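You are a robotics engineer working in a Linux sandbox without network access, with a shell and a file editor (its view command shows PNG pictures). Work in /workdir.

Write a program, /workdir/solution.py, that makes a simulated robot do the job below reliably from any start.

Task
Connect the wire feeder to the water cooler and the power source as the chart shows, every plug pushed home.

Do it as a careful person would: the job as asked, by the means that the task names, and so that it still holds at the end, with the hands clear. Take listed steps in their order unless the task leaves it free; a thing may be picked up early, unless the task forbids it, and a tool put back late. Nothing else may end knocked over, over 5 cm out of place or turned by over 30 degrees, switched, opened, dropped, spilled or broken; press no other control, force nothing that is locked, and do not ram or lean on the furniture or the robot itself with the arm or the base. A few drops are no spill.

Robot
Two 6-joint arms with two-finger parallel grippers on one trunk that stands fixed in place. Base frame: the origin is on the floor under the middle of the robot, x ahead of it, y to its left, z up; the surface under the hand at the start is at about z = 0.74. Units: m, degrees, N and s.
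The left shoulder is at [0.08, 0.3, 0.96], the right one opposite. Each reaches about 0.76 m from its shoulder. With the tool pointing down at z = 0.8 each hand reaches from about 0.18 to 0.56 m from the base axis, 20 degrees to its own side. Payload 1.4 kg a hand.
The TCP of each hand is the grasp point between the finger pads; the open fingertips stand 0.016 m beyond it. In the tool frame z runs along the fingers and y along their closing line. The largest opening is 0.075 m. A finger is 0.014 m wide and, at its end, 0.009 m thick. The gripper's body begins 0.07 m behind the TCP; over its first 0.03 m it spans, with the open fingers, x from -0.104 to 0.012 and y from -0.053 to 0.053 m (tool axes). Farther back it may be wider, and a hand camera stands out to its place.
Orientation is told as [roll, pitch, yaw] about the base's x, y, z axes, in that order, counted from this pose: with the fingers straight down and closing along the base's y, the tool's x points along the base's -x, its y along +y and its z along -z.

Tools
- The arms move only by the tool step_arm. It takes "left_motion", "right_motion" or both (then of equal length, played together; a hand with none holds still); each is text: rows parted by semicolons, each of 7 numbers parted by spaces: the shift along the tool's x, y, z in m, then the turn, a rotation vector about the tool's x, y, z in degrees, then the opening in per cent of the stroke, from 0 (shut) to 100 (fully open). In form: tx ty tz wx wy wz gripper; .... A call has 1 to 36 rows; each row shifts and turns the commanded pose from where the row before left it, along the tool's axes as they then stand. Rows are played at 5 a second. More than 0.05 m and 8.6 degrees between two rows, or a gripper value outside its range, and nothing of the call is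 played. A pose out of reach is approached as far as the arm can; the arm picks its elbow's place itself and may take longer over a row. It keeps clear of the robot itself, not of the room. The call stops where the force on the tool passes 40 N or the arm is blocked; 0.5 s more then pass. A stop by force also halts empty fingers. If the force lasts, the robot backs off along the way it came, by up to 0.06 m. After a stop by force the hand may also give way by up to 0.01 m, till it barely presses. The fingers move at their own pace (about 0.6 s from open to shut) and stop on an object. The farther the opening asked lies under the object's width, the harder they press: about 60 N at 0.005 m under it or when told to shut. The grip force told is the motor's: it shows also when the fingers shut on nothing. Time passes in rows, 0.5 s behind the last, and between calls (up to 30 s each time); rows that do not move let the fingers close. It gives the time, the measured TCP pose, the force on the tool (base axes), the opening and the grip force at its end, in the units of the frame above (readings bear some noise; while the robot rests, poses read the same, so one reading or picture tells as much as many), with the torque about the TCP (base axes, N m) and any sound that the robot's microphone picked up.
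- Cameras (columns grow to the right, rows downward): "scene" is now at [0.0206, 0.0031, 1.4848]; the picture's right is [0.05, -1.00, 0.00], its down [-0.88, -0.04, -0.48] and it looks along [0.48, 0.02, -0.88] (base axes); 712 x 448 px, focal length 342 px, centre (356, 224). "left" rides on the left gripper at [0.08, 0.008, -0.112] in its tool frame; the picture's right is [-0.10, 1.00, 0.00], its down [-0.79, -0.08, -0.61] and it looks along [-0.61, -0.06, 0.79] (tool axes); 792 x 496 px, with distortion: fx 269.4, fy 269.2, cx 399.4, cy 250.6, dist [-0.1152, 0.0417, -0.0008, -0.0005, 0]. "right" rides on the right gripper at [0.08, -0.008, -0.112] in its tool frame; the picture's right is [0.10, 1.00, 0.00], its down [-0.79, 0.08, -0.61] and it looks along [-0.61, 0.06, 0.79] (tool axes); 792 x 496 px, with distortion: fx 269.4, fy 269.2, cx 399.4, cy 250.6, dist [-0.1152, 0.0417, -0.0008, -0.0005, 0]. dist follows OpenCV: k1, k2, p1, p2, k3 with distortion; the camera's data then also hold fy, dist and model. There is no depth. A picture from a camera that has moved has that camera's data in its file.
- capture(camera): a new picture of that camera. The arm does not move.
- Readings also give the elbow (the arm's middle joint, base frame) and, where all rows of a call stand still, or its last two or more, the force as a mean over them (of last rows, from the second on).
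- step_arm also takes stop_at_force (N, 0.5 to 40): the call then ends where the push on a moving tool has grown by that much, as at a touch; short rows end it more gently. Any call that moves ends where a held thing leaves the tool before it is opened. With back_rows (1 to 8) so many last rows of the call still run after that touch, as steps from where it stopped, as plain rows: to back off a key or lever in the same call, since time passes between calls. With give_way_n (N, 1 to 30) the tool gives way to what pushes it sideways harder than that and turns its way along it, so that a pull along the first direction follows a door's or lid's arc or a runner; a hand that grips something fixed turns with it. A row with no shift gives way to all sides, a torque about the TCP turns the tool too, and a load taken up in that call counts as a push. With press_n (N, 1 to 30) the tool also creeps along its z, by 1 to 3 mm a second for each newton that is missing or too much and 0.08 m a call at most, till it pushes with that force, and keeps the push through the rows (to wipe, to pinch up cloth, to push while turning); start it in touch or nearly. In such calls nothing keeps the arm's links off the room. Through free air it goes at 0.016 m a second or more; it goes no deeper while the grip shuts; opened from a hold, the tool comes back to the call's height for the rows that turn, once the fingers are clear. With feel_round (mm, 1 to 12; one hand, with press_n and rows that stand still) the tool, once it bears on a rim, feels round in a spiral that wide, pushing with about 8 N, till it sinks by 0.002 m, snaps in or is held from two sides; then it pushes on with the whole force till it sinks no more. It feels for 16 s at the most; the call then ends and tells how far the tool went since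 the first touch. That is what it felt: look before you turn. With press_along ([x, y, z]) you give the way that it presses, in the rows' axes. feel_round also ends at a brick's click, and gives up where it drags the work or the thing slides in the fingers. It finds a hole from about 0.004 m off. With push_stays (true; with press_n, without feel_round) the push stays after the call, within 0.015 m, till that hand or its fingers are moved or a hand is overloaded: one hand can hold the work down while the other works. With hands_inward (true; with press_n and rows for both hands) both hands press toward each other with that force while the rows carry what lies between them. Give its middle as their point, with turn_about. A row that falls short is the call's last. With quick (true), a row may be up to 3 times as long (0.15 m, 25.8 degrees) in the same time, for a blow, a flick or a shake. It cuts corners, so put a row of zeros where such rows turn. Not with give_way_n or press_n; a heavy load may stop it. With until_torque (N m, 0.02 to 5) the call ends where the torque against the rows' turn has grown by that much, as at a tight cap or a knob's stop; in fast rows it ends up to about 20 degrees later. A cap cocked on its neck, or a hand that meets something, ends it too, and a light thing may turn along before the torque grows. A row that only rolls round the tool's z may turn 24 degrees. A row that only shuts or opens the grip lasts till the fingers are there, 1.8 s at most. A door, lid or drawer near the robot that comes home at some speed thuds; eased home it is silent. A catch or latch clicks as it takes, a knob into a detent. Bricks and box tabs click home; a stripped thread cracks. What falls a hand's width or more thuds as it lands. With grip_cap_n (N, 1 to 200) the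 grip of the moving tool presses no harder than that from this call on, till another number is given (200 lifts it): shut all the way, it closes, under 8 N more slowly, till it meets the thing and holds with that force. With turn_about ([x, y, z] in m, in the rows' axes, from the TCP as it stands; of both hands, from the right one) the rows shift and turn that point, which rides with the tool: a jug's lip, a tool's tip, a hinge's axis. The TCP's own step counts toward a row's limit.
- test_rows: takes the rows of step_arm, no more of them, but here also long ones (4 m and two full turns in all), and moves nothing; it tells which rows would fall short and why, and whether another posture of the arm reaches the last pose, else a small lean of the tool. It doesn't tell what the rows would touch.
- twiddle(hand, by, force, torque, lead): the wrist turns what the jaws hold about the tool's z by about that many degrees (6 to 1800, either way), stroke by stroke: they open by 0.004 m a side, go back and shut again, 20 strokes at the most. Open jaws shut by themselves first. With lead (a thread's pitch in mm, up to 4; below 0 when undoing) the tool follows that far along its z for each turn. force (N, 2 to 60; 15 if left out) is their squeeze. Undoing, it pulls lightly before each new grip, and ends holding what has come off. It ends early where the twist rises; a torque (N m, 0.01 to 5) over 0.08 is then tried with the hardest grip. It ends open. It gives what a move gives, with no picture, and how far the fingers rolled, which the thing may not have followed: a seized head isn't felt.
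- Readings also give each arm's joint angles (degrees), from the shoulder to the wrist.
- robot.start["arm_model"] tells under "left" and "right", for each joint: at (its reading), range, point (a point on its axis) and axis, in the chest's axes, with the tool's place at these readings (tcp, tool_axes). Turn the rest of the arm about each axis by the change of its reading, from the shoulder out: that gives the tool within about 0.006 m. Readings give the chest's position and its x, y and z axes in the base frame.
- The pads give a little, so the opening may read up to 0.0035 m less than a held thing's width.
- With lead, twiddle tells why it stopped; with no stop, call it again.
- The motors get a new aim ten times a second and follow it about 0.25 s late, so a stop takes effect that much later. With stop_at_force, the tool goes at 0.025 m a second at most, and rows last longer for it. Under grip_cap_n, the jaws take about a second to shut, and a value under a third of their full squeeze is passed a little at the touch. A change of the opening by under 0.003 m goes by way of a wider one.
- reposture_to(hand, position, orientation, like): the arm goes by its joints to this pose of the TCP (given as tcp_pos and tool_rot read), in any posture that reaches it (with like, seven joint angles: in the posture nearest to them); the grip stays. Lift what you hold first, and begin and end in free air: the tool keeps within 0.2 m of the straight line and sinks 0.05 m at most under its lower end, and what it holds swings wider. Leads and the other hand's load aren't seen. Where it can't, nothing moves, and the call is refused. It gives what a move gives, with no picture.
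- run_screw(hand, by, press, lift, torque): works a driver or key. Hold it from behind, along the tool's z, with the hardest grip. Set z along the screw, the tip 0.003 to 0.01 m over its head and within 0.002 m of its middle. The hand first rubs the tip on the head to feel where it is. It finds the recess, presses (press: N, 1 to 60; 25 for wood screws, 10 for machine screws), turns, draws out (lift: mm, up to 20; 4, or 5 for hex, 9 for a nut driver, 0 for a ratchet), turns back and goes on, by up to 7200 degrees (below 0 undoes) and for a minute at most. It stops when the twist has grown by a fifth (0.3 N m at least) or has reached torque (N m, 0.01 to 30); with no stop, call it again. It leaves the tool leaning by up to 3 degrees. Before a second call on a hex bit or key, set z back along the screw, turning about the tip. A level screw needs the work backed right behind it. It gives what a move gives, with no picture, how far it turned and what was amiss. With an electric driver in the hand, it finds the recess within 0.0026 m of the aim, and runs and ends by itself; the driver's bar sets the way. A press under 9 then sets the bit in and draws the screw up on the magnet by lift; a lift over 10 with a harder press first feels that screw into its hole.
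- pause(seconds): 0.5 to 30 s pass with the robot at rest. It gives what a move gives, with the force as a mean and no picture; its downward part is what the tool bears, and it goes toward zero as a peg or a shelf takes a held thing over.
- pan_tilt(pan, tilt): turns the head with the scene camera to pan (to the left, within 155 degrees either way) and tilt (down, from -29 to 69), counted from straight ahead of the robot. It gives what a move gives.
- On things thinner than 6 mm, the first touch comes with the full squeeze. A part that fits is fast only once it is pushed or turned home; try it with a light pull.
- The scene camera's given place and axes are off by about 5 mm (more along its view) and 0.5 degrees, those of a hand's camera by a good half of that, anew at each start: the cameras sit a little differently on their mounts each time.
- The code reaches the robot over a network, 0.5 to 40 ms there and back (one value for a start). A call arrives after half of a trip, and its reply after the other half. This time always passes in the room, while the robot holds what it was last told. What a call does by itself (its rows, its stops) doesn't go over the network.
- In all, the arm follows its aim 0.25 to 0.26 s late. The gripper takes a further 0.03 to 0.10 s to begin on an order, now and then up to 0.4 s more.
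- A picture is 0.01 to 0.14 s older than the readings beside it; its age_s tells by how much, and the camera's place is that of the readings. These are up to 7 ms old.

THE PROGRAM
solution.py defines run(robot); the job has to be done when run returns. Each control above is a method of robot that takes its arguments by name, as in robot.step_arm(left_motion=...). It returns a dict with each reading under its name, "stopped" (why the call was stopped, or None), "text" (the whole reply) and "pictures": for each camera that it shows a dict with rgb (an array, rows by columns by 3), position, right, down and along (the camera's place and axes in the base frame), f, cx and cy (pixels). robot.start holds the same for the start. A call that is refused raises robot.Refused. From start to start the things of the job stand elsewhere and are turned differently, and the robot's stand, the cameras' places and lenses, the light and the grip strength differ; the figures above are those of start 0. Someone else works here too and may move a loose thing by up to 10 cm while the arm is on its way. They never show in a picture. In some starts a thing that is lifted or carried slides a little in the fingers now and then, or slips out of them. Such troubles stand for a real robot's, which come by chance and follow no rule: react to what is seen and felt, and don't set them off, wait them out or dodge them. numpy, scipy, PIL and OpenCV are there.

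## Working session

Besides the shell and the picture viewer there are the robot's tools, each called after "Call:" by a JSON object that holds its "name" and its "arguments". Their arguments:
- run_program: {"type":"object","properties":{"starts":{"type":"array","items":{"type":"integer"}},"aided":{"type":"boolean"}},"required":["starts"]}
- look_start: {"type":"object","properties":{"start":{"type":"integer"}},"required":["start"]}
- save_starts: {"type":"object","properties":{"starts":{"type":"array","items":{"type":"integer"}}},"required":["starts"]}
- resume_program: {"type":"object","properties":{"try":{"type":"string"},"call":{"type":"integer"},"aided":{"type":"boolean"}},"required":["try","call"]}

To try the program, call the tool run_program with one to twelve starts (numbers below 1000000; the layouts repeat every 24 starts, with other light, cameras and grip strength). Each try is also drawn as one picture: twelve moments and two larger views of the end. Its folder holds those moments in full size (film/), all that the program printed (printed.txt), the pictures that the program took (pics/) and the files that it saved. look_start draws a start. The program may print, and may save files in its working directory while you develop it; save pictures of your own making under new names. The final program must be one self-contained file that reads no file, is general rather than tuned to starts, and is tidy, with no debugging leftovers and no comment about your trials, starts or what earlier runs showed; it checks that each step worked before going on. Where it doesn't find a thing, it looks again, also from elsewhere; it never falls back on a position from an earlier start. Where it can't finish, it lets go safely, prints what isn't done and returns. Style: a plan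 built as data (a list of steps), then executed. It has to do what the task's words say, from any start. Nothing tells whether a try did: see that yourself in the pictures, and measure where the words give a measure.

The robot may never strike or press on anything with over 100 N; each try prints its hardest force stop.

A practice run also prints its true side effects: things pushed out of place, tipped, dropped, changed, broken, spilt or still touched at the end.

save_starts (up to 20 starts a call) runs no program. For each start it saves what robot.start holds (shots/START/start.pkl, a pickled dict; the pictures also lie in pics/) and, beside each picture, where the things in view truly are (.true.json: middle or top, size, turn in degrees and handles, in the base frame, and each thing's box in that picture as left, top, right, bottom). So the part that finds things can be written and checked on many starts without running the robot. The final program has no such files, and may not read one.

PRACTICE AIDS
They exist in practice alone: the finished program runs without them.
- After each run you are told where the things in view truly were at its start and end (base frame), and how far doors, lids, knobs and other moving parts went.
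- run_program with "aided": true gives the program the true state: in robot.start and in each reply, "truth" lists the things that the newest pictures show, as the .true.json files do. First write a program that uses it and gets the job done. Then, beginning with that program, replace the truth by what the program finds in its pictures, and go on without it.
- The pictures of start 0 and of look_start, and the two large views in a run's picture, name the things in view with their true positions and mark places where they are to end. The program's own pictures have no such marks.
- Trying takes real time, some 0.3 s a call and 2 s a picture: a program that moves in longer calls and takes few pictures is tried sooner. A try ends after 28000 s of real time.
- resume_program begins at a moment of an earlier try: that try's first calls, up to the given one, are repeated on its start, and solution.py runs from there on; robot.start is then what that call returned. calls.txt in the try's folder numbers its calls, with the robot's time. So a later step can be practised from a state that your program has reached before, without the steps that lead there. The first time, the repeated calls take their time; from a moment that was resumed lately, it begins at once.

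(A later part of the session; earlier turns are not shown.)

View /workdir/dev/g.png

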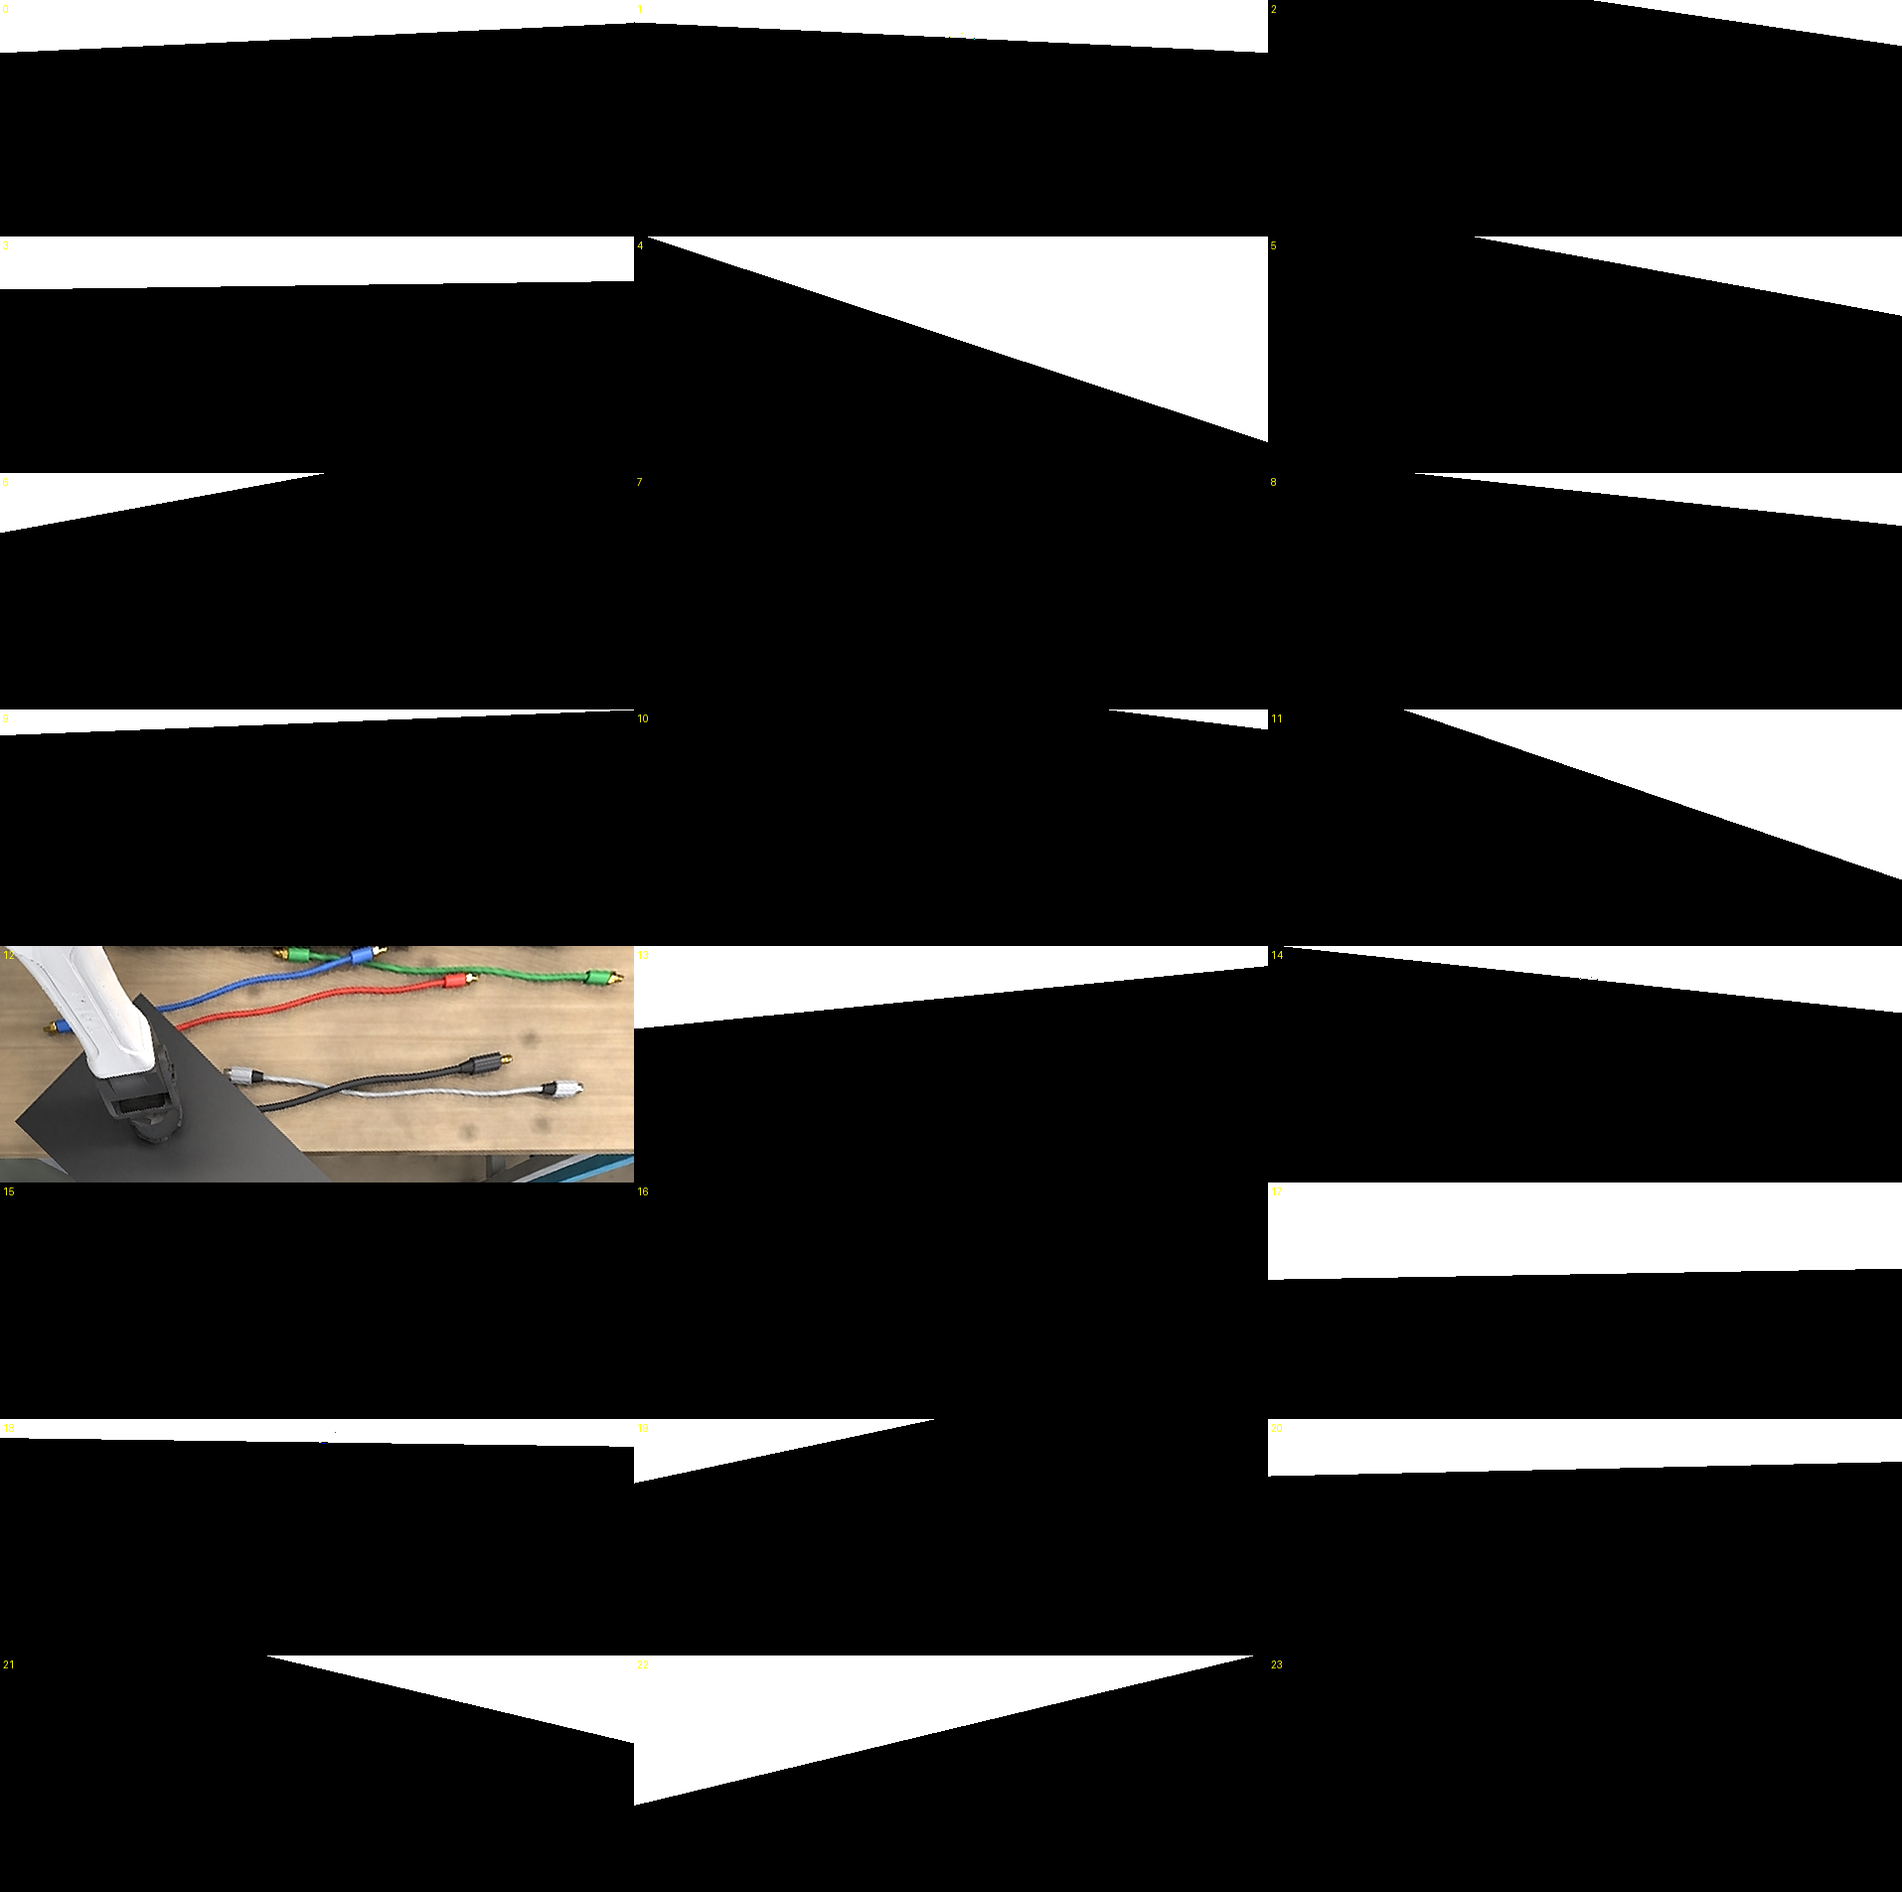

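```bash
cd /workdir; ls; wc -l src/*.py dev/*.py; mkdir -p old/src8; cp src/*.py old/src8/; cat src/p5_*.py
```

```text
dev
old
pics
runs
shots
solution.py
src
start0
   297 src/p1_model.py
   189 src/p2_view.py
   235 src/p3_calib.py
   231 src/p4_leads.py
   245 src/p5_motion.py
   262 src/p6_holds.py
   493 src/p7_job.py
    46 dev/ba0.py
     4 dev/build.py
    41 dev/c1.py
    26 dev/c2.py
    10 dev/c3.py
    35 dev/c4.py
    25 dev/cam.py
    14 dev/dbg.py
    39 dev/e1.py
     9 dev/e10.py
    21 dev/e2.py
    26 dev/e3.py
    31 dev/e4.py
    65 dev/e5.py
    25 dev/e6.py
    23 dev/e7.py
    19 dev/e8.py
     8 dev/e9.py
    19 dev/en.py
    15 dev/f0.py
    35 dev/f1.py
    22 dev/f2.py
    17 dev/f3.py
    42 dev/f4.py
    19 dev/grid.py
   117 dev/harness.py
    19 dev/hv.py
    22 dev/ih.py
    19 dev/ih2.py
    23 dev/kin.py
    12 dev/last.py
    15 dev/lay.py
    92 dev/off.py
    16 dev/pl.py
    16 dev/pu.py
    12 dev/reach.py
    30 dev/sm.py
  1952 dev/sol.py
    11 dev/st.py
    19 dev/t1.py
    13 dev/t2.py
    17 dev/t3.py
    16 dev/t4.py
    22 dev/t5.py
    16 dev/tl.py
    97 dev/trk.py
    37 dev/tw.py
    10 dev/w1.py
    22 dev/w2.py
    27 dev/x1.py
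    52 dev/x2.py
    17 dev/x2v.py
    21 dev/x3.py
    59 dev/xl.py
    10 dev/zoom.py
  5399 total
# ------------------------------------------------------------------------------ moving the arms

PARKED = np.array([0, -15, 78, 62, 90, 0]) * DEG
JOINT_LEVER = np.array([0.4, 0.45, 0.35, 0.25, 0.2, 0.12])
ROW_SHIFT, ROW_TURN = 0.048, 8.4 * DEG
FINGER_COUNT = 2 * len(FINGER_BALLS)
LOOP_STEPS = ((0.12, 0.008), (0.18, -0.017), (0.235, -0.045))  # a seated lead droops: how far out, how far over its socket


class Setback(Exception):
    """Something did not work out; the step can be tried again."""


def other(side):
    return "left" if side == "right" else "right"


def rows_needed(start, end):
    cosine = (np.sum(start.axes * end.axes, (-2, -1)) - 1) / 2
    return np.maximum(np.linalg.norm(end.at - start.at, axis=-1) / ROW_SHIFT,
                      np.arccos(np.clip(cosine, -1, 1)) / ROW_TURN)


class Body:
    """The robot's readings and commands. Its poses are as the arms read them, not calibrated."""

    def __init__(self, robot):
        self.robot = robot
        self.popped = False
        self.note(robot.start)
        self.aim = dict(self.read)
        self.grip = {side: STROKE for side in SIDES}

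    def note(self, reply):
        self.read, self.opening, self.force = {}, {}, {}
        for side in SIDES:
            turned = Rotation.from_euler("xyz", reply[side + "_tool_rot"], degrees=True).as_matrix()
            self.read[side] = Pose(np.array(reply[side + "_tcp_pos"], float), turned @ np.diag([-1.0, 1, -1]))
            self.opening[side] = float(reply[side + "_opening"])
            self.force[side] = np.array(reply[side + "_contact_force"], float)
        self.heard = " ".join(line for line in reply["text"].splitlines() if line.startswith("heard"))
        self.popped |= "pop" in self.heard

    def play(self, paths, pace=1.0, rest=0, **options):
        """Takes the commanded poses, in step, along straight lines through the paths, then rests for some rows."""
        rows = {side: [] for side in paths}
        for poses in zip(*paths.values()):
            count = int(max(rows_needed(self.aim[side], pose) for side, pose in zip(paths, poses)) / pace) + 1
            for side, pose in zip(paths, poses):
                line = self.aim[side].toward(pose, np.linspace(0, 1, count + 1))
                steps = line[:-1].inverse() @ line[1:]
                rows[side] += list(np.column_stack([steps.at, turn_vector(steps.axes) / DEG]))
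                self.aim[side] = pose
        texts = {side: [" ".join(f"{value:.5f}" for value in (*row, min(100 * self.grip[side] / STROKE, 100)))
                        for row in rows[side] + [np.zeros(6)] * rest] for side in paths}
        for first in range(0, max(map(len, texts.values())), 36):
            try:
                reply = self.robot.step_arm(**{side + "_motion": ";".join(texts[side][first:first + 36]) for side in paths}, **options)
                self.note(reply)
                trouble = reply["stopped"]
            except self.robot.Refused as refusal:
                trouble = f"refused: {refusal}"
            if trouble:
                self.aim.update({side: self.read[side] for side in paths})
                raise Setback(f"a move was {trouble}")

    def move(self, paths, **options):
        """Like play, but counted from where the tools have got to, which takes out their lag."""
        self.aim.update({side: self.read[side] for side in paths})
        self.play(paths, **options)

    def set_grip(self, side, opening):
        self.grip[side] = opening
        self.play({side: []}, rest=2)


def gap_between(balls, far_balls):
    """How much farther apart two arms are than they have to be."""
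    (centres, radii), (far_centres, far_radii) = balls, far_balls
    apart = np.linalg.norm(centres[..., ::2, None, :] - far_centres[..., None, ::2, :], axis=-1)
    return (apart - radii[::2, None] - far_radii[::2]).min((-2, -1)) - 0.03


class Room:
    """What one arm has to keep clear of: firm things, the other arm's balls, and the leads that hang from their sockets."""

    def __init__(self, side, calibration, seated, far_balls=None):
        self.side, self.calibration, self.far_balls = side, calibration, far_balls
        self.firm = [*calibration.boxes(seated), *TRUNK, *SHOULDERS,
                     Box(calibration.panel("cooler"), (-0.5, WALL + 0.02, -1), (1, 1, 1))]
        self.loops = []
        for colour, machine in seated:
            socket = calibration.socket(machine, colour)
            ends = socket.inverse().points([calibration.socket(name, c).at for c, name in seated if c == colour])[:, 1] / 2
            self.loops += [Box(socket, (-out, ends.min() - 0.015, -0.2), (0, ends.max() + 0.015, top)) for out, top in LOOP_STEPS]

    def leeway(self, q):
        """How far the joints are from their limits, counted as a gap."""
        read = self.calibration.read_joints(self.side, q)
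        return np.nan_to_num(0.15 * np.minimum(read - JOINT_RANGE[:, 0], JOINT_RANGE[:, 1] - read).min(-1), nan=-1)

    def reaches(self, tools):
        return self.leeway(self.calibration.joints(self.side, tools)) > 0.002

    def clearance(self, q, opening):
        """The least gap between the arm and anything firm."""
        centres, radii = self.calibration.balls(self.side, np.nan_to_num(q), opening)
        gap = np.min([box.distance(centres) for box in self.firm], 0)
        gap[..., -len(WRIST_BALLS) - 9:] -= 0.006
        gap[..., -2:] += 0.05
        over_bench = centres[..., 2] - TABLE + 0.03 * (np.arange(len(radii)) < FINGER_COUNT)
        least = np.minimum((np.minimum(gap, over_bench) - radii).min(-1), self.leeway(q))
        return least if self.far_balls is None else np.minimum(least, gap_between((centres, radii), self.far_balls))

    def clearance_at(self, tools, opening):
        return self.clearance(self.calibration.joints(self.side, tools), opening)

    def gap_to_loops(self, tools, balls):
        """The least gap between the hanging leads and some balls (x, y, z, radius) that ride on the tool."""
        centres = tools.points(balls[:, :3])
        return (np.min([np.ones(centres.shape[:-1])] + [box.distance(centres) for box in self.loops], 0) - balls[:, 3]).min(-1)


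@dataclass
class Mover:
    """An arm about to move. Its load is some points, in the tool's frame, on a lead that it carries: the first on the cable."""
    room: Room
    opening: float
    load: np.ndarray


class Router:
    """Finds clear ways for one arm or for both. Joint angles have one row for each mover.

    Where two movers carry a lead, or one does and its other end is tied to a place, the ends stay within the tether's length.
    """

    def __init__(self, movers, ties, tether):
        self.movers, self.ties, self.tether = movers, ties, tether
        self.calibration = movers[0].room.calibration
        self.sides = [mover.room.side for mover in movers]

    def tools(self, q):
        return [self.calibration.tool(side, q[..., i, :]) for i, side in enumerate(self.sides)]

    def joints(self, tools):
        return np.stack([self.calibration.joints(side, tool) for side, tool in zip(self.sides, tools)], -2)

    def gaps(self, q):
        """Columns of gaps that must stay open, followed by each mover's gap to the lying and hanging leads."""
        known = np.nan_to_num(q)
        firm, soft, ties = [], [], list(self.ties)
        for i, (mover, tool) in enumerate(zip(self.movers, self.tools(known))):
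            firm.append(mover.room.clearance(q[:, i], mover.opening))
            balls = np.vstack([hand_balls(mover.opening), np.column_stack([mover.load, np.full(len(mover.load), 0.02)])])
            low = (tool.points(balls[:, :3])[..., 2] - balls[:, 3]).min(1) - TABLE - 0.025
            soft.append(np.minimum(mover.room.gap_to_loops(tool, balls), low) + 0.01)
            if len(mover.load):
                carried = tool.points(mover.load)
                firm.append(np.min([carried[..., 2] - TABLE] + [box.distance(carried) - 0.008 for box in mover.room.firm], 0)[:, 1:].min(1))
                ties.append(carried[:, 0])
        if len(self.movers) == 2:
            firm.append(gap_between(*(self.calibration.balls(side, known[:, i], 0.03) for i, side in enumerate(self.sides))))
        if len(ties) == 2:
            firm.append(self.tether - np.linalg.norm(ties[0] - ties[1], axis=-1))
        return np.stack(firm + soft, -1)

    def climb_out(self, q):
        """The joint angles straight above these, for each mover as far up as is clear and is needed."""
        count, heights = len(self.movers), []
        for i in range(count):
            lifts = 0.01 * np.arange(15)[:, None] * (np.arange(count) == i)
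            gap = self.gaps(self.joints([tool.moved(lift[:, None] * UP) for tool, lift in zip(self.tools(q), lifts.T)]))
            fine = (gap >= np.minimum(gap[0] - 0.003, 0.012))[:, :-count].all(1) & np.r_[True, gap[:-1, i - count] < 0.02]
            heights.append(0.01 * max(np.argmin(np.r_[fine, False]) - 1, 0))
        return self.joints([tool.moved(height * UP) for tool, height in zip(self.tools(q), heights)])

    def straight(self, start, goal, shares):
        """Joint angles along the way on which the tools go straight."""
        return self.joints([a.toward(b, shares) for a, b in zip(self.tools(start), self.tools(goal))])

    def rows_between(self, start, goal):
        rows = max(rows_needed(a, b) for a, b in zip(self.tools(start), self.tools(goal)))
        return self.straight(start, goal, np.linspace(0, 1, int(np.ceil(rows / 0.9 - 0.001)) + 1))[1:]

    def route(self, start, goal):
        """Joint angles, a row apart, along a clear way that rises out of the leads and sinks among them upright."""
        rise, descent = self.climb_out(start), self.climb_out(goal)
        for margin, mind_leads in ((0.02, True), (0.012, True), (0.012, False), (0.005, False)):
            detour = self.detour(rise, descent, margin, mind_leads)
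            if detour is not None:
                corners = [start, rise, *detour, descent, goal]
                return np.vstack([self.rows_between(a, b) for a, b in zip(corners[:-1], corners[1:])])
        raise Setback("there is no clear way")

    def vias(self, start, goal):
        """Random joint angles round the way that is straight in the joints, and round the one that is straight in the room."""
        shares = RANDOM.uniform(size=200)
        vias = RANDOM.permutation(np.vstack([start + shares[:, None, None] * (goal - start), self.straight(start, goal, shares)]))
        vias += RANDOM.uniform(0, 0.7, (400, 1, 1)) ** 3 * (PARKED - vias) * [0, 1, 1, 1, 0, 0]
        return vias + RANDOM.uniform(0, 0.25, (400, 1, 1)) ** 2 * RANDOM.normal(size=vias.shape) / JOINT_LEVER

    def detour(self, start, goal, margin, mind_leads):
        """Corners between two sets of joint angles that keep the gaps open by a margin, except near the ends; or None."""
        def distance(a, b):
            return np.linalg.norm((a - b) * JOINT_LEVER, axis=-1).max(-1)

        ends = np.array([start, goal])
        at_ends = self.gaps(ends)

        def clear(q):
            wanted = np.fmin((at_ends + 0.1 * distance(q[:, None], ends)[..., None]).min(1) - 0.003, margin)
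            wanted[:, -len(self.movers):] -= 0.007 if mind_leads else 1
            return (self.gaps(q) >= wanted).all(1)

        def passable(a, b):
            line = self.straight(a, b, np.linspace(0, 1, int(distance(a, b) / 0.015) + 3))
            return (np.abs(np.diff(line, axis=0)) < 20 * DEG).all() and clear(line).all()

        for lift in (0, 0.03, 0.06, 0.09):
            over_start, over_goal = self.joints([tool.moved(lift * UP) for tool in self.tools(ends)])
            if np.isfinite([over_start, over_goal]).all() and passable(over_start, over_goal):
                if passable(start, over_start) and passable(over_goal, goal):
                    return [over_start, over_goal]
        vias = self.vias(start, goal)
        nodes = np.vstack([ends, vias[clear(vias)][:40]])
        cost = distance(nodes[:, None], nodes) ** 1.2 + 0.02
        checked = set()
        for _ in range(80):
            onward = dijkstra(cost, indices=1, return_predecessors=True)[1]
            if onward[0] < 0:
                break
            chain = [0]
            while chain[-1] != 1:
                chain.append(onward[chain[-1]])
            for a, b in set(zip(chain[:-1], chain[1:])) - checked:
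                if not passable(nodes[a], nodes[b]):
                    cost[a, b] = cost[b, a] = np.inf
                    break
                checked.add((a, b))
            else:
                return nodes[chain[1:-1]]
        return None
```

```bash
cd /workdir; cat src/p6_*.py
```

```text
# ------------------------------------------------------------------------------ choosing holds

ENOUGH_ROOM = 0.002
PLENTY_OF_ROOM = 0.014
RESTING_BEND = 0.085
STIFF_END = 0.04  # so much of a cable goes straight on from where it is held
ABOUT_TURN = level(0, 0, 0, np.pi)


def grasp(spine, radius, lean, roll):
    """The tool that holds a lying lead there, with a fingertip on the bench, and the tool lifted from there."""
    axes = tool_axes(spine.heading, lean, roll)
    upward = (spin(2, spine.heading) @ spin(0, roll))[..., 2]
    height = 0.003 * np.abs(axes[..., 2, 0]) + (radius + 0.003) * np.abs(axes[..., 2, 1]) - 0.017 * axes[..., 2, 2]
    tool = Pose(spine.at + ((TABLE + height - spine.at[..., 2]) / upward[..., 2])[..., None] * upward, axes)
    return tool, tool.moved(0.065 * upward - 0.012 * spine.ahead)


def open_for(radius):
    return 2 * radius + 0.013


@dataclass
class Hold:
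    """A way to hold one end of a lead: by its plug, ready for a socket, or just so as to move it.

    The spine is the pose on the lying lead between the fingers, so far behind the plug's tip, with x toward it. The hand
    faces the same way unless it is flipped. The cable is what there is of it between the hold and the lead's other plug.
    """
    side: str
    colour: str
    machine: str
    sighting: Sighting
    spine: Pose
    behind: float
    radius: float
    flip: float
    lean: float
    roll: float
    cable: float
    merit: float
    ready: bool = False
    plug: Pose = None
    width: float = 0.0

    @property
    def lead(self):
        return LEADS[self.colour]

    def tools_at(self, spine, roll=None):
        return grasp(spine @ level(0, 0, 0, self.flip), self.radius, self.lean, self.roll if roll is None else roll)

    @property
    def in_hand(self):
        """The spine in the tool's frame."""
        spine = level(0, 0, TABLE + self.radius, 0)
        return self.tools_at(spine, 0.0)[0].inverse() @ spine

    def outlet(self, spine):
        """Where the cable sets out toward the lead's other end."""
        return spine @ level(min(self.behind - self.lead.length, 0), 0, 0, np.pi)

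    @property
    def load(self):
        tip = self.in_hand.points([(min(self.behind, 0.12), 0, 0)])
        return np.vstack([self.outlet(self.in_hand).points([(STIFF_END, 0, 0)]), tip])


def other_machine(colour, machine):
    return next(name for name, _ in CHART[colour] if name != machine)


def own_side(colour, machine):
    """Which of a lead's two sockets, the left or the right, is the one in this machine."""
    order = list(MACHINES)
    return "left" if order.index(machine) < order.index(other_machine(colour, machine)) else "right"


def socket_outlet(calibration, colour, machine):
    lead = LEADS[colour]
    return calibration.socket(machine, colour) @ level(lead.pin - lead.length, 0, 0, np.pi)


def tether_length(cable):
    return cable - 2 * STIFF_END - 0.02


def resting_curve(calibration, colour, machine, length):
    """The pose, so far along the cable, of a lead that sits in this machine and bends round toward its other one."""
    way = SIDES[own_side(colour, machine)]
    angle = min(length / RESTING_BEND, np.pi / 2)
    aside = length + RESTING_BEND * (1 - np.cos(angle) - angle)
    return socket_outlet(calibration, colour, machine) @ level(RESTING_BEND * np.sin(angle), way * aside, 0, way * angle)


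def station(calibration, side):
    """Where a plug's tip is best laid for the arm on that side: out at the end of the row of machines, pointing away."""
    feeder = calibration.panel("feeder")
    if side == "left":
        return feeder @ level(-0.22, (feeder.inverse() @ calibration.panel("cooler")).at[1] + WALL - 0.03, 0, np.pi / 2)
    outermost = (feeder.inverse() @ calibration.socket("power", "black")).at
    return feeder @ level(-0.17, outermost[1] - 0.23, 0, -np.pi / 2)


def off_the_bench(calibration, points):
    """How far points lie outside the free strip between the machines and the bench's edge."""
    feeder = calibration.panel("feeder")
    end = (feeder.inverse() @ calibration.panel("cooler")).at[1] + WALL - 0.02
    return Box(feeder, (-0.24, -0.62, -1), (-0.07, end, 1)).distance(points).clip(0)


def nominal_plug(lead):
    """Where a plug lies in the tool's frame when it is held ready."""
    tool, _ = grasp(level(0, 0, TABLE + lead.radius, 0), lead.radius, lead.lean, 0.0)
    return tool.inverse() @ level(lead.hold_at, 0, TABLE + lead.radius, 0)


def room_to_grasp(room, tools, radius):
    opening = open_for(np.max(radius))
    return np.minimum(np.minimum(*(room.clearance_at(tool, opening) for tool in tools)), PLENTY_OF_ROOM)


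def crowding(room, bench, lead, spine, radius, tool):
    """How much other leads are in the way of a hand that comes down on this one, counted as a loss of room."""
    beside = grid((-0.006, 0.002, 0.01), (-0.012, -0.006, 0.006, 0.012))
    beside = beside + np.asarray(radius)[..., None, None] * np.sign(beside) * [0, 1]
    camera = tool @ level(*GRIPPER_BALLS[-1, :3], 0)
    under_camera = bench.clutter(lead, Pose(camera.at, spine.axes), grid((-0.012, 0, 0.012), (-0.016, -0.008, 0, 0.008, 0.016)))
    return (0.018 * bench.clutter(lead, spine, beside) + 0.005 * under_camera * (camera.at[..., 2] < TABLE + 0.045)
            + 0.5 * (0.005 - room.gap_to_loops(tool, hand_balls(0.03))).clip(0, 0.05))


def plug_crowding(bench, lead, plug):
    """The same for other leads that a plug rests on or against."""
    return 0.012 * bench.clutter(lead, plug, grid(-lead.length * np.linspace(0, 1.2, 7), np.linspace(-1, 1, 5) * (lead.radius + 0.003)))


def plugging_pose(room, lead, socket, held):
    """The socket, rolled about its axis so that the hand has most room, and how much that is."""
    rolls = np.arange(-50, 51, 5) * DEG
    mouths = socket @ Pose(np.zeros(3), spin(0, rolls))
    gap = np.min([room.clearance_at(mouths.moved(depth * socket.ahead) @ held.inverse(), opening)
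                  for depth, opening in ((lead.pin, open_for(lead.radius)), (-0.04, 2 * lead.radius))], 0)
    gap[np.isnan(room.calibration.joints(room.side, mouths.moved(0.04 * socket.ahead) @ held.inverse())).any(1)] = -1
    best = np.argmax(np.minimum(gap, PLENTY_OF_ROOM) - 0.006 * np.abs(rolls))
    return mouths[best], gap[best]


def ready_holds(room, colour, machine, sighting):
    """The holds from which a plug can be pushed into a socket."""
    lead = LEADS[colour]
    rolls = np.arange(-30, 31, 7.5) * DEG
    spine = sighting.plug @ level(-lead.hold_at, 0, 0, 0)
    tools = grasp(spine, lead.radius, lead.lean, rolls)
    gap = room_to_grasp(room, tools, lead.radius)
    merit = (gap - 0.012 * np.abs(rolls) - plug_crowding(sighting.bench, lead, sighting.plug)
             - crowding(room, sighting.bench, lead, spine, lead.radius, tools[0]))
    return [Hold(room.side, colour, machine, sighting, spine, lead.hold_at, lead.radius, 0.0, lead.lean, rolls[i],
                 CABLE_LENGTH, merit[i], ready=True) for i in np.flatnonzero(gap > ENOUGH_ROOM)]


def moving_holds(room, colour, machine, sighting, tie):
    """The holds for laying a lead's end elsewhere. The tie is where its other end is held, if it is."""
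    lead = LEADS[colour]
    body_end = max(part[1] for part in lead.parts if part[2] * MM > 0.9 * lead.radius) * MM
    on_body = sighting.behind < body_end - 0.004
    usable = np.flatnonzero(sighting.shown & (on_body | (sighting.behind > lead.length + 0.015)))
    usable = np.r_[usable[:10], usable[10:24:2]]
    index, flip, lean, roll = grid(usable, (0, np.pi), np.arange(-20, 41, 20) * DEG, np.arange(-30, 31, 15) * DEG).T
    index = index.astype(int)
    spine, behind = sighting.spine[index], sighting.behind[index]
    radius = np.where(on_body, lead.radius, lead.cable_radius)[index]
    cable = CABLE_LENGTH - (behind - lead.length).clip(0)
    if tie is not None and sighting.match == 0:
        cable = np.minimum(cable, np.linalg.norm(spine.at - tie.at, axis=1) + 0.02)
    tools = grasp(spine @ level(0, 0, 0, flip), radius, lean, roll)
    gap = room_to_grasp(room, tools, radius)
    merit = (gap - 0.014 * np.abs(roll) - 0.002 * np.abs(lean) - 0.05 * behind - 0.1 * (behind - 0.14).clip(0) - 0.01
             - crowding(room, sighting.bench, lead, spine, radius, tools[0]))
    return [Hold(room.side, colour, machine, sighting, spine[i], behind[i], radius[i], flip[i], lean[i], roll[i],
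                 cable[i], merit[i]) for i in np.flatnonzero(gap > ENOUGH_ROOM)]


def places_to_lay(hold, rooms, takers, anchor):
    """Places (spine, roll, merit) for a held end, the best first, at which one of the takers can then hold its plug ready.

    They lie round its station or, if the lead's other plug sits in its socket (the anchor), round its resting curve.
    """
    lead, room, bench = hold.lead, rooms[hold.side], hold.sighting.bench
    calibration = room.calibration
    wanted = station(calibration, own_side(hold.colour, hold.machine)) @ level(-hold.behind, 0, 0, 0)
    if anchor:
        wanted = resting_curve(calibration, hold.colour, other_machine(hold.colour, hold.machine), hold.cable - 0.02)
    dx, dy, swing, roll = grid(np.arange(-0.3, 0.061, 0.02), np.arange(-0.16, 0.161, 0.02), np.arange(-60, 61, 10) * DEG,
                               np.array([-20, 0, 20]) * DEG).T
    spines = wanted @ level(dx, dy, TABLE + hold.radius - wanted.at[2], swing)
    plugs = spines @ level(min(hold.behind, 0.2), 0, 0, 0)
    merit = (-0.06 * np.abs(dx) - 0.04 * np.abs(dy) - 0.012 * np.abs(swing) - 0.012 * np.abs(roll)
             - 0.4 * (off_the_bench(calibration, plugs.at) + off_the_bench(calibration, spines.at))
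             - (0.02 - np.min([box.distance(plugs.at) for box in room.firm], 0)).clip(0)
             - 0.3 * (0.03 - np.linalg.norm(spines.at - hold.spine.at, axis=1)).clip(0)
             - ~room.reaches(hold.tools_at(spines, roll)[0]))
    if anchor:
        ties = [outlet.points([(STIFF_END, 0, 0)])[..., 0, :] for outlet in (hold.outlet(spines), anchor)]
        merit -= np.linalg.norm(ties[0] - ties[1], axis=-1) > tether_length(hold.cable)
    keep = np.argsort(-merit)[:600]
    spines, plugs, roll, merit = spines[keep], plugs[keep], roll[keep], merit[keep]
    tools = hold.tools_at(spines, roll)
    gap = room_to_grasp(room, tools, hold.radius)
    merit += np.where(gap > ENOUGH_ROOM, gap / 2, -1) - crowding(room, bench, lead, spines, hold.radius, tools[0]) / 2
    grips = plugs @ level(-lead.hold_at, 0, 0, 0)
    tools = grasp(grips, lead.radius, lead.lean, 0.0)
    merit += np.max([room_to_grasp(rooms[side], tools, lead.radius).clip(-0.03) for side in takers], 0)
    merit -= crowding(room, bench, lead, grips, lead.radius, tools[0]) + plug_crowding(bench, lead, plugs)
    merit -= 0.02 * bench.clutter(lead, plugs, grid(np.arange(-0.16, 0.01, 0.02), np.arange(-0.03, 0.031, 0.006)))
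    return [(spines[i], roll[i], merit[i]) for i in np.argsort(-merit)[:40:4] if merit[i] > -0.5]


def hovering_pose(room, hold, merit_of):
    """The tool pose over the bench, clear of everything, whose spine has the highest merit; or None."""
    calibration = room.calibration
    back, left, height, heading = grid(np.arange(0.1, 0.29, 0.02), np.arange(-0.66, 0.61, 0.02), (0.07, 0.1, 0.13, 0.16),
                                       np.arange(-120, 121, 10) * DEG).T
    spines = calibration.panel("feeder") @ level(-back, left, TABLE + height - SOCKET_ROW, heading)
    merit = merit_of(spines) - 0.1 * height - 0.2 * off_the_bench(calibration, spines.at)
    keep = np.argsort(-merit)[:12000]
    keep = keep[room.reaches(spines[keep] @ hold.in_hand.inverse())][:1500]
    tools = spines[keep] @ hold.in_hand.inverse()
    tips = tools.points(hold.load)[:, 1]
    gap = np.min([room.clearance_at(tools, 2 * hold.radius)] + [box.distance(tips) - 0.01 for box in room.firm], 0)
    balls = np.vstack([hand_balls(2 * hold.radius), np.column_stack([hold.load, [0.01, 0.01]])])
    merit = merit[keep] + np.where(gap > 0.008, np.minimum(gap, 0.02), -1) + np.minimum(room.gap_to_loops(tools, balls), 0.01)
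    return tools[np.argmax(merit)] if merit.max(initial=-1) > -0.5 else None


def following_pose(room, hold, outlet, cable):
    """Where a hand can hold its end at ease while so much cable runs to it from an outlet; or None."""
    def merit_of(spines):
        own = hold.outlet(spines)
        chord = own.at - outlet.at
        leaving, arriving = ((heading - np.arctan2(chord[:, 1], chord[:, 0]) + np.pi) % (2 * np.pi) - np.pi
                             for heading in (outlet.heading, spines.heading))
        at_ease = 0.95 * cable * (1 - (2 * leaving ** 2 - leaving * arriving + 2 * arriving ** 2) / 30)
        stretch = np.linalg.norm(chord + STIFF_END * (own.ahead - outlet.ahead), axis=1) - tether_length(cable)
        return (-0.3 * np.abs(np.linalg.norm(chord, axis=1) - at_ease) - (stretch > -0.005)
                - 0.012 * (leaving ** 2 + leaving * arriving + arriving ** 2))

    return hovering_pose(room, hold, merit_of)


def drawing_pose(room, hold, shunned):
    """Where a hand holds its end so that the lead is drawn out straight toward its station, away from some places; or None."""
    wanted = station(room.calibration, hold.side) @ level(-hold.behind, 0, 0, 0)

    def merit_of(spines):
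        local = wanted.inverse() @ spines
        merit = 0.2 * local.at[:, 0] - 0.05 * np.abs(local.at[:, 1]) - 0.01 * np.abs(local.heading)
        return merit - sum(0.03 * (np.linalg.norm((spines.at - place)[:, :2], axis=1) < 0.05) for place in shunned)

    return hovering_pose(room, hold, merit_of)
```

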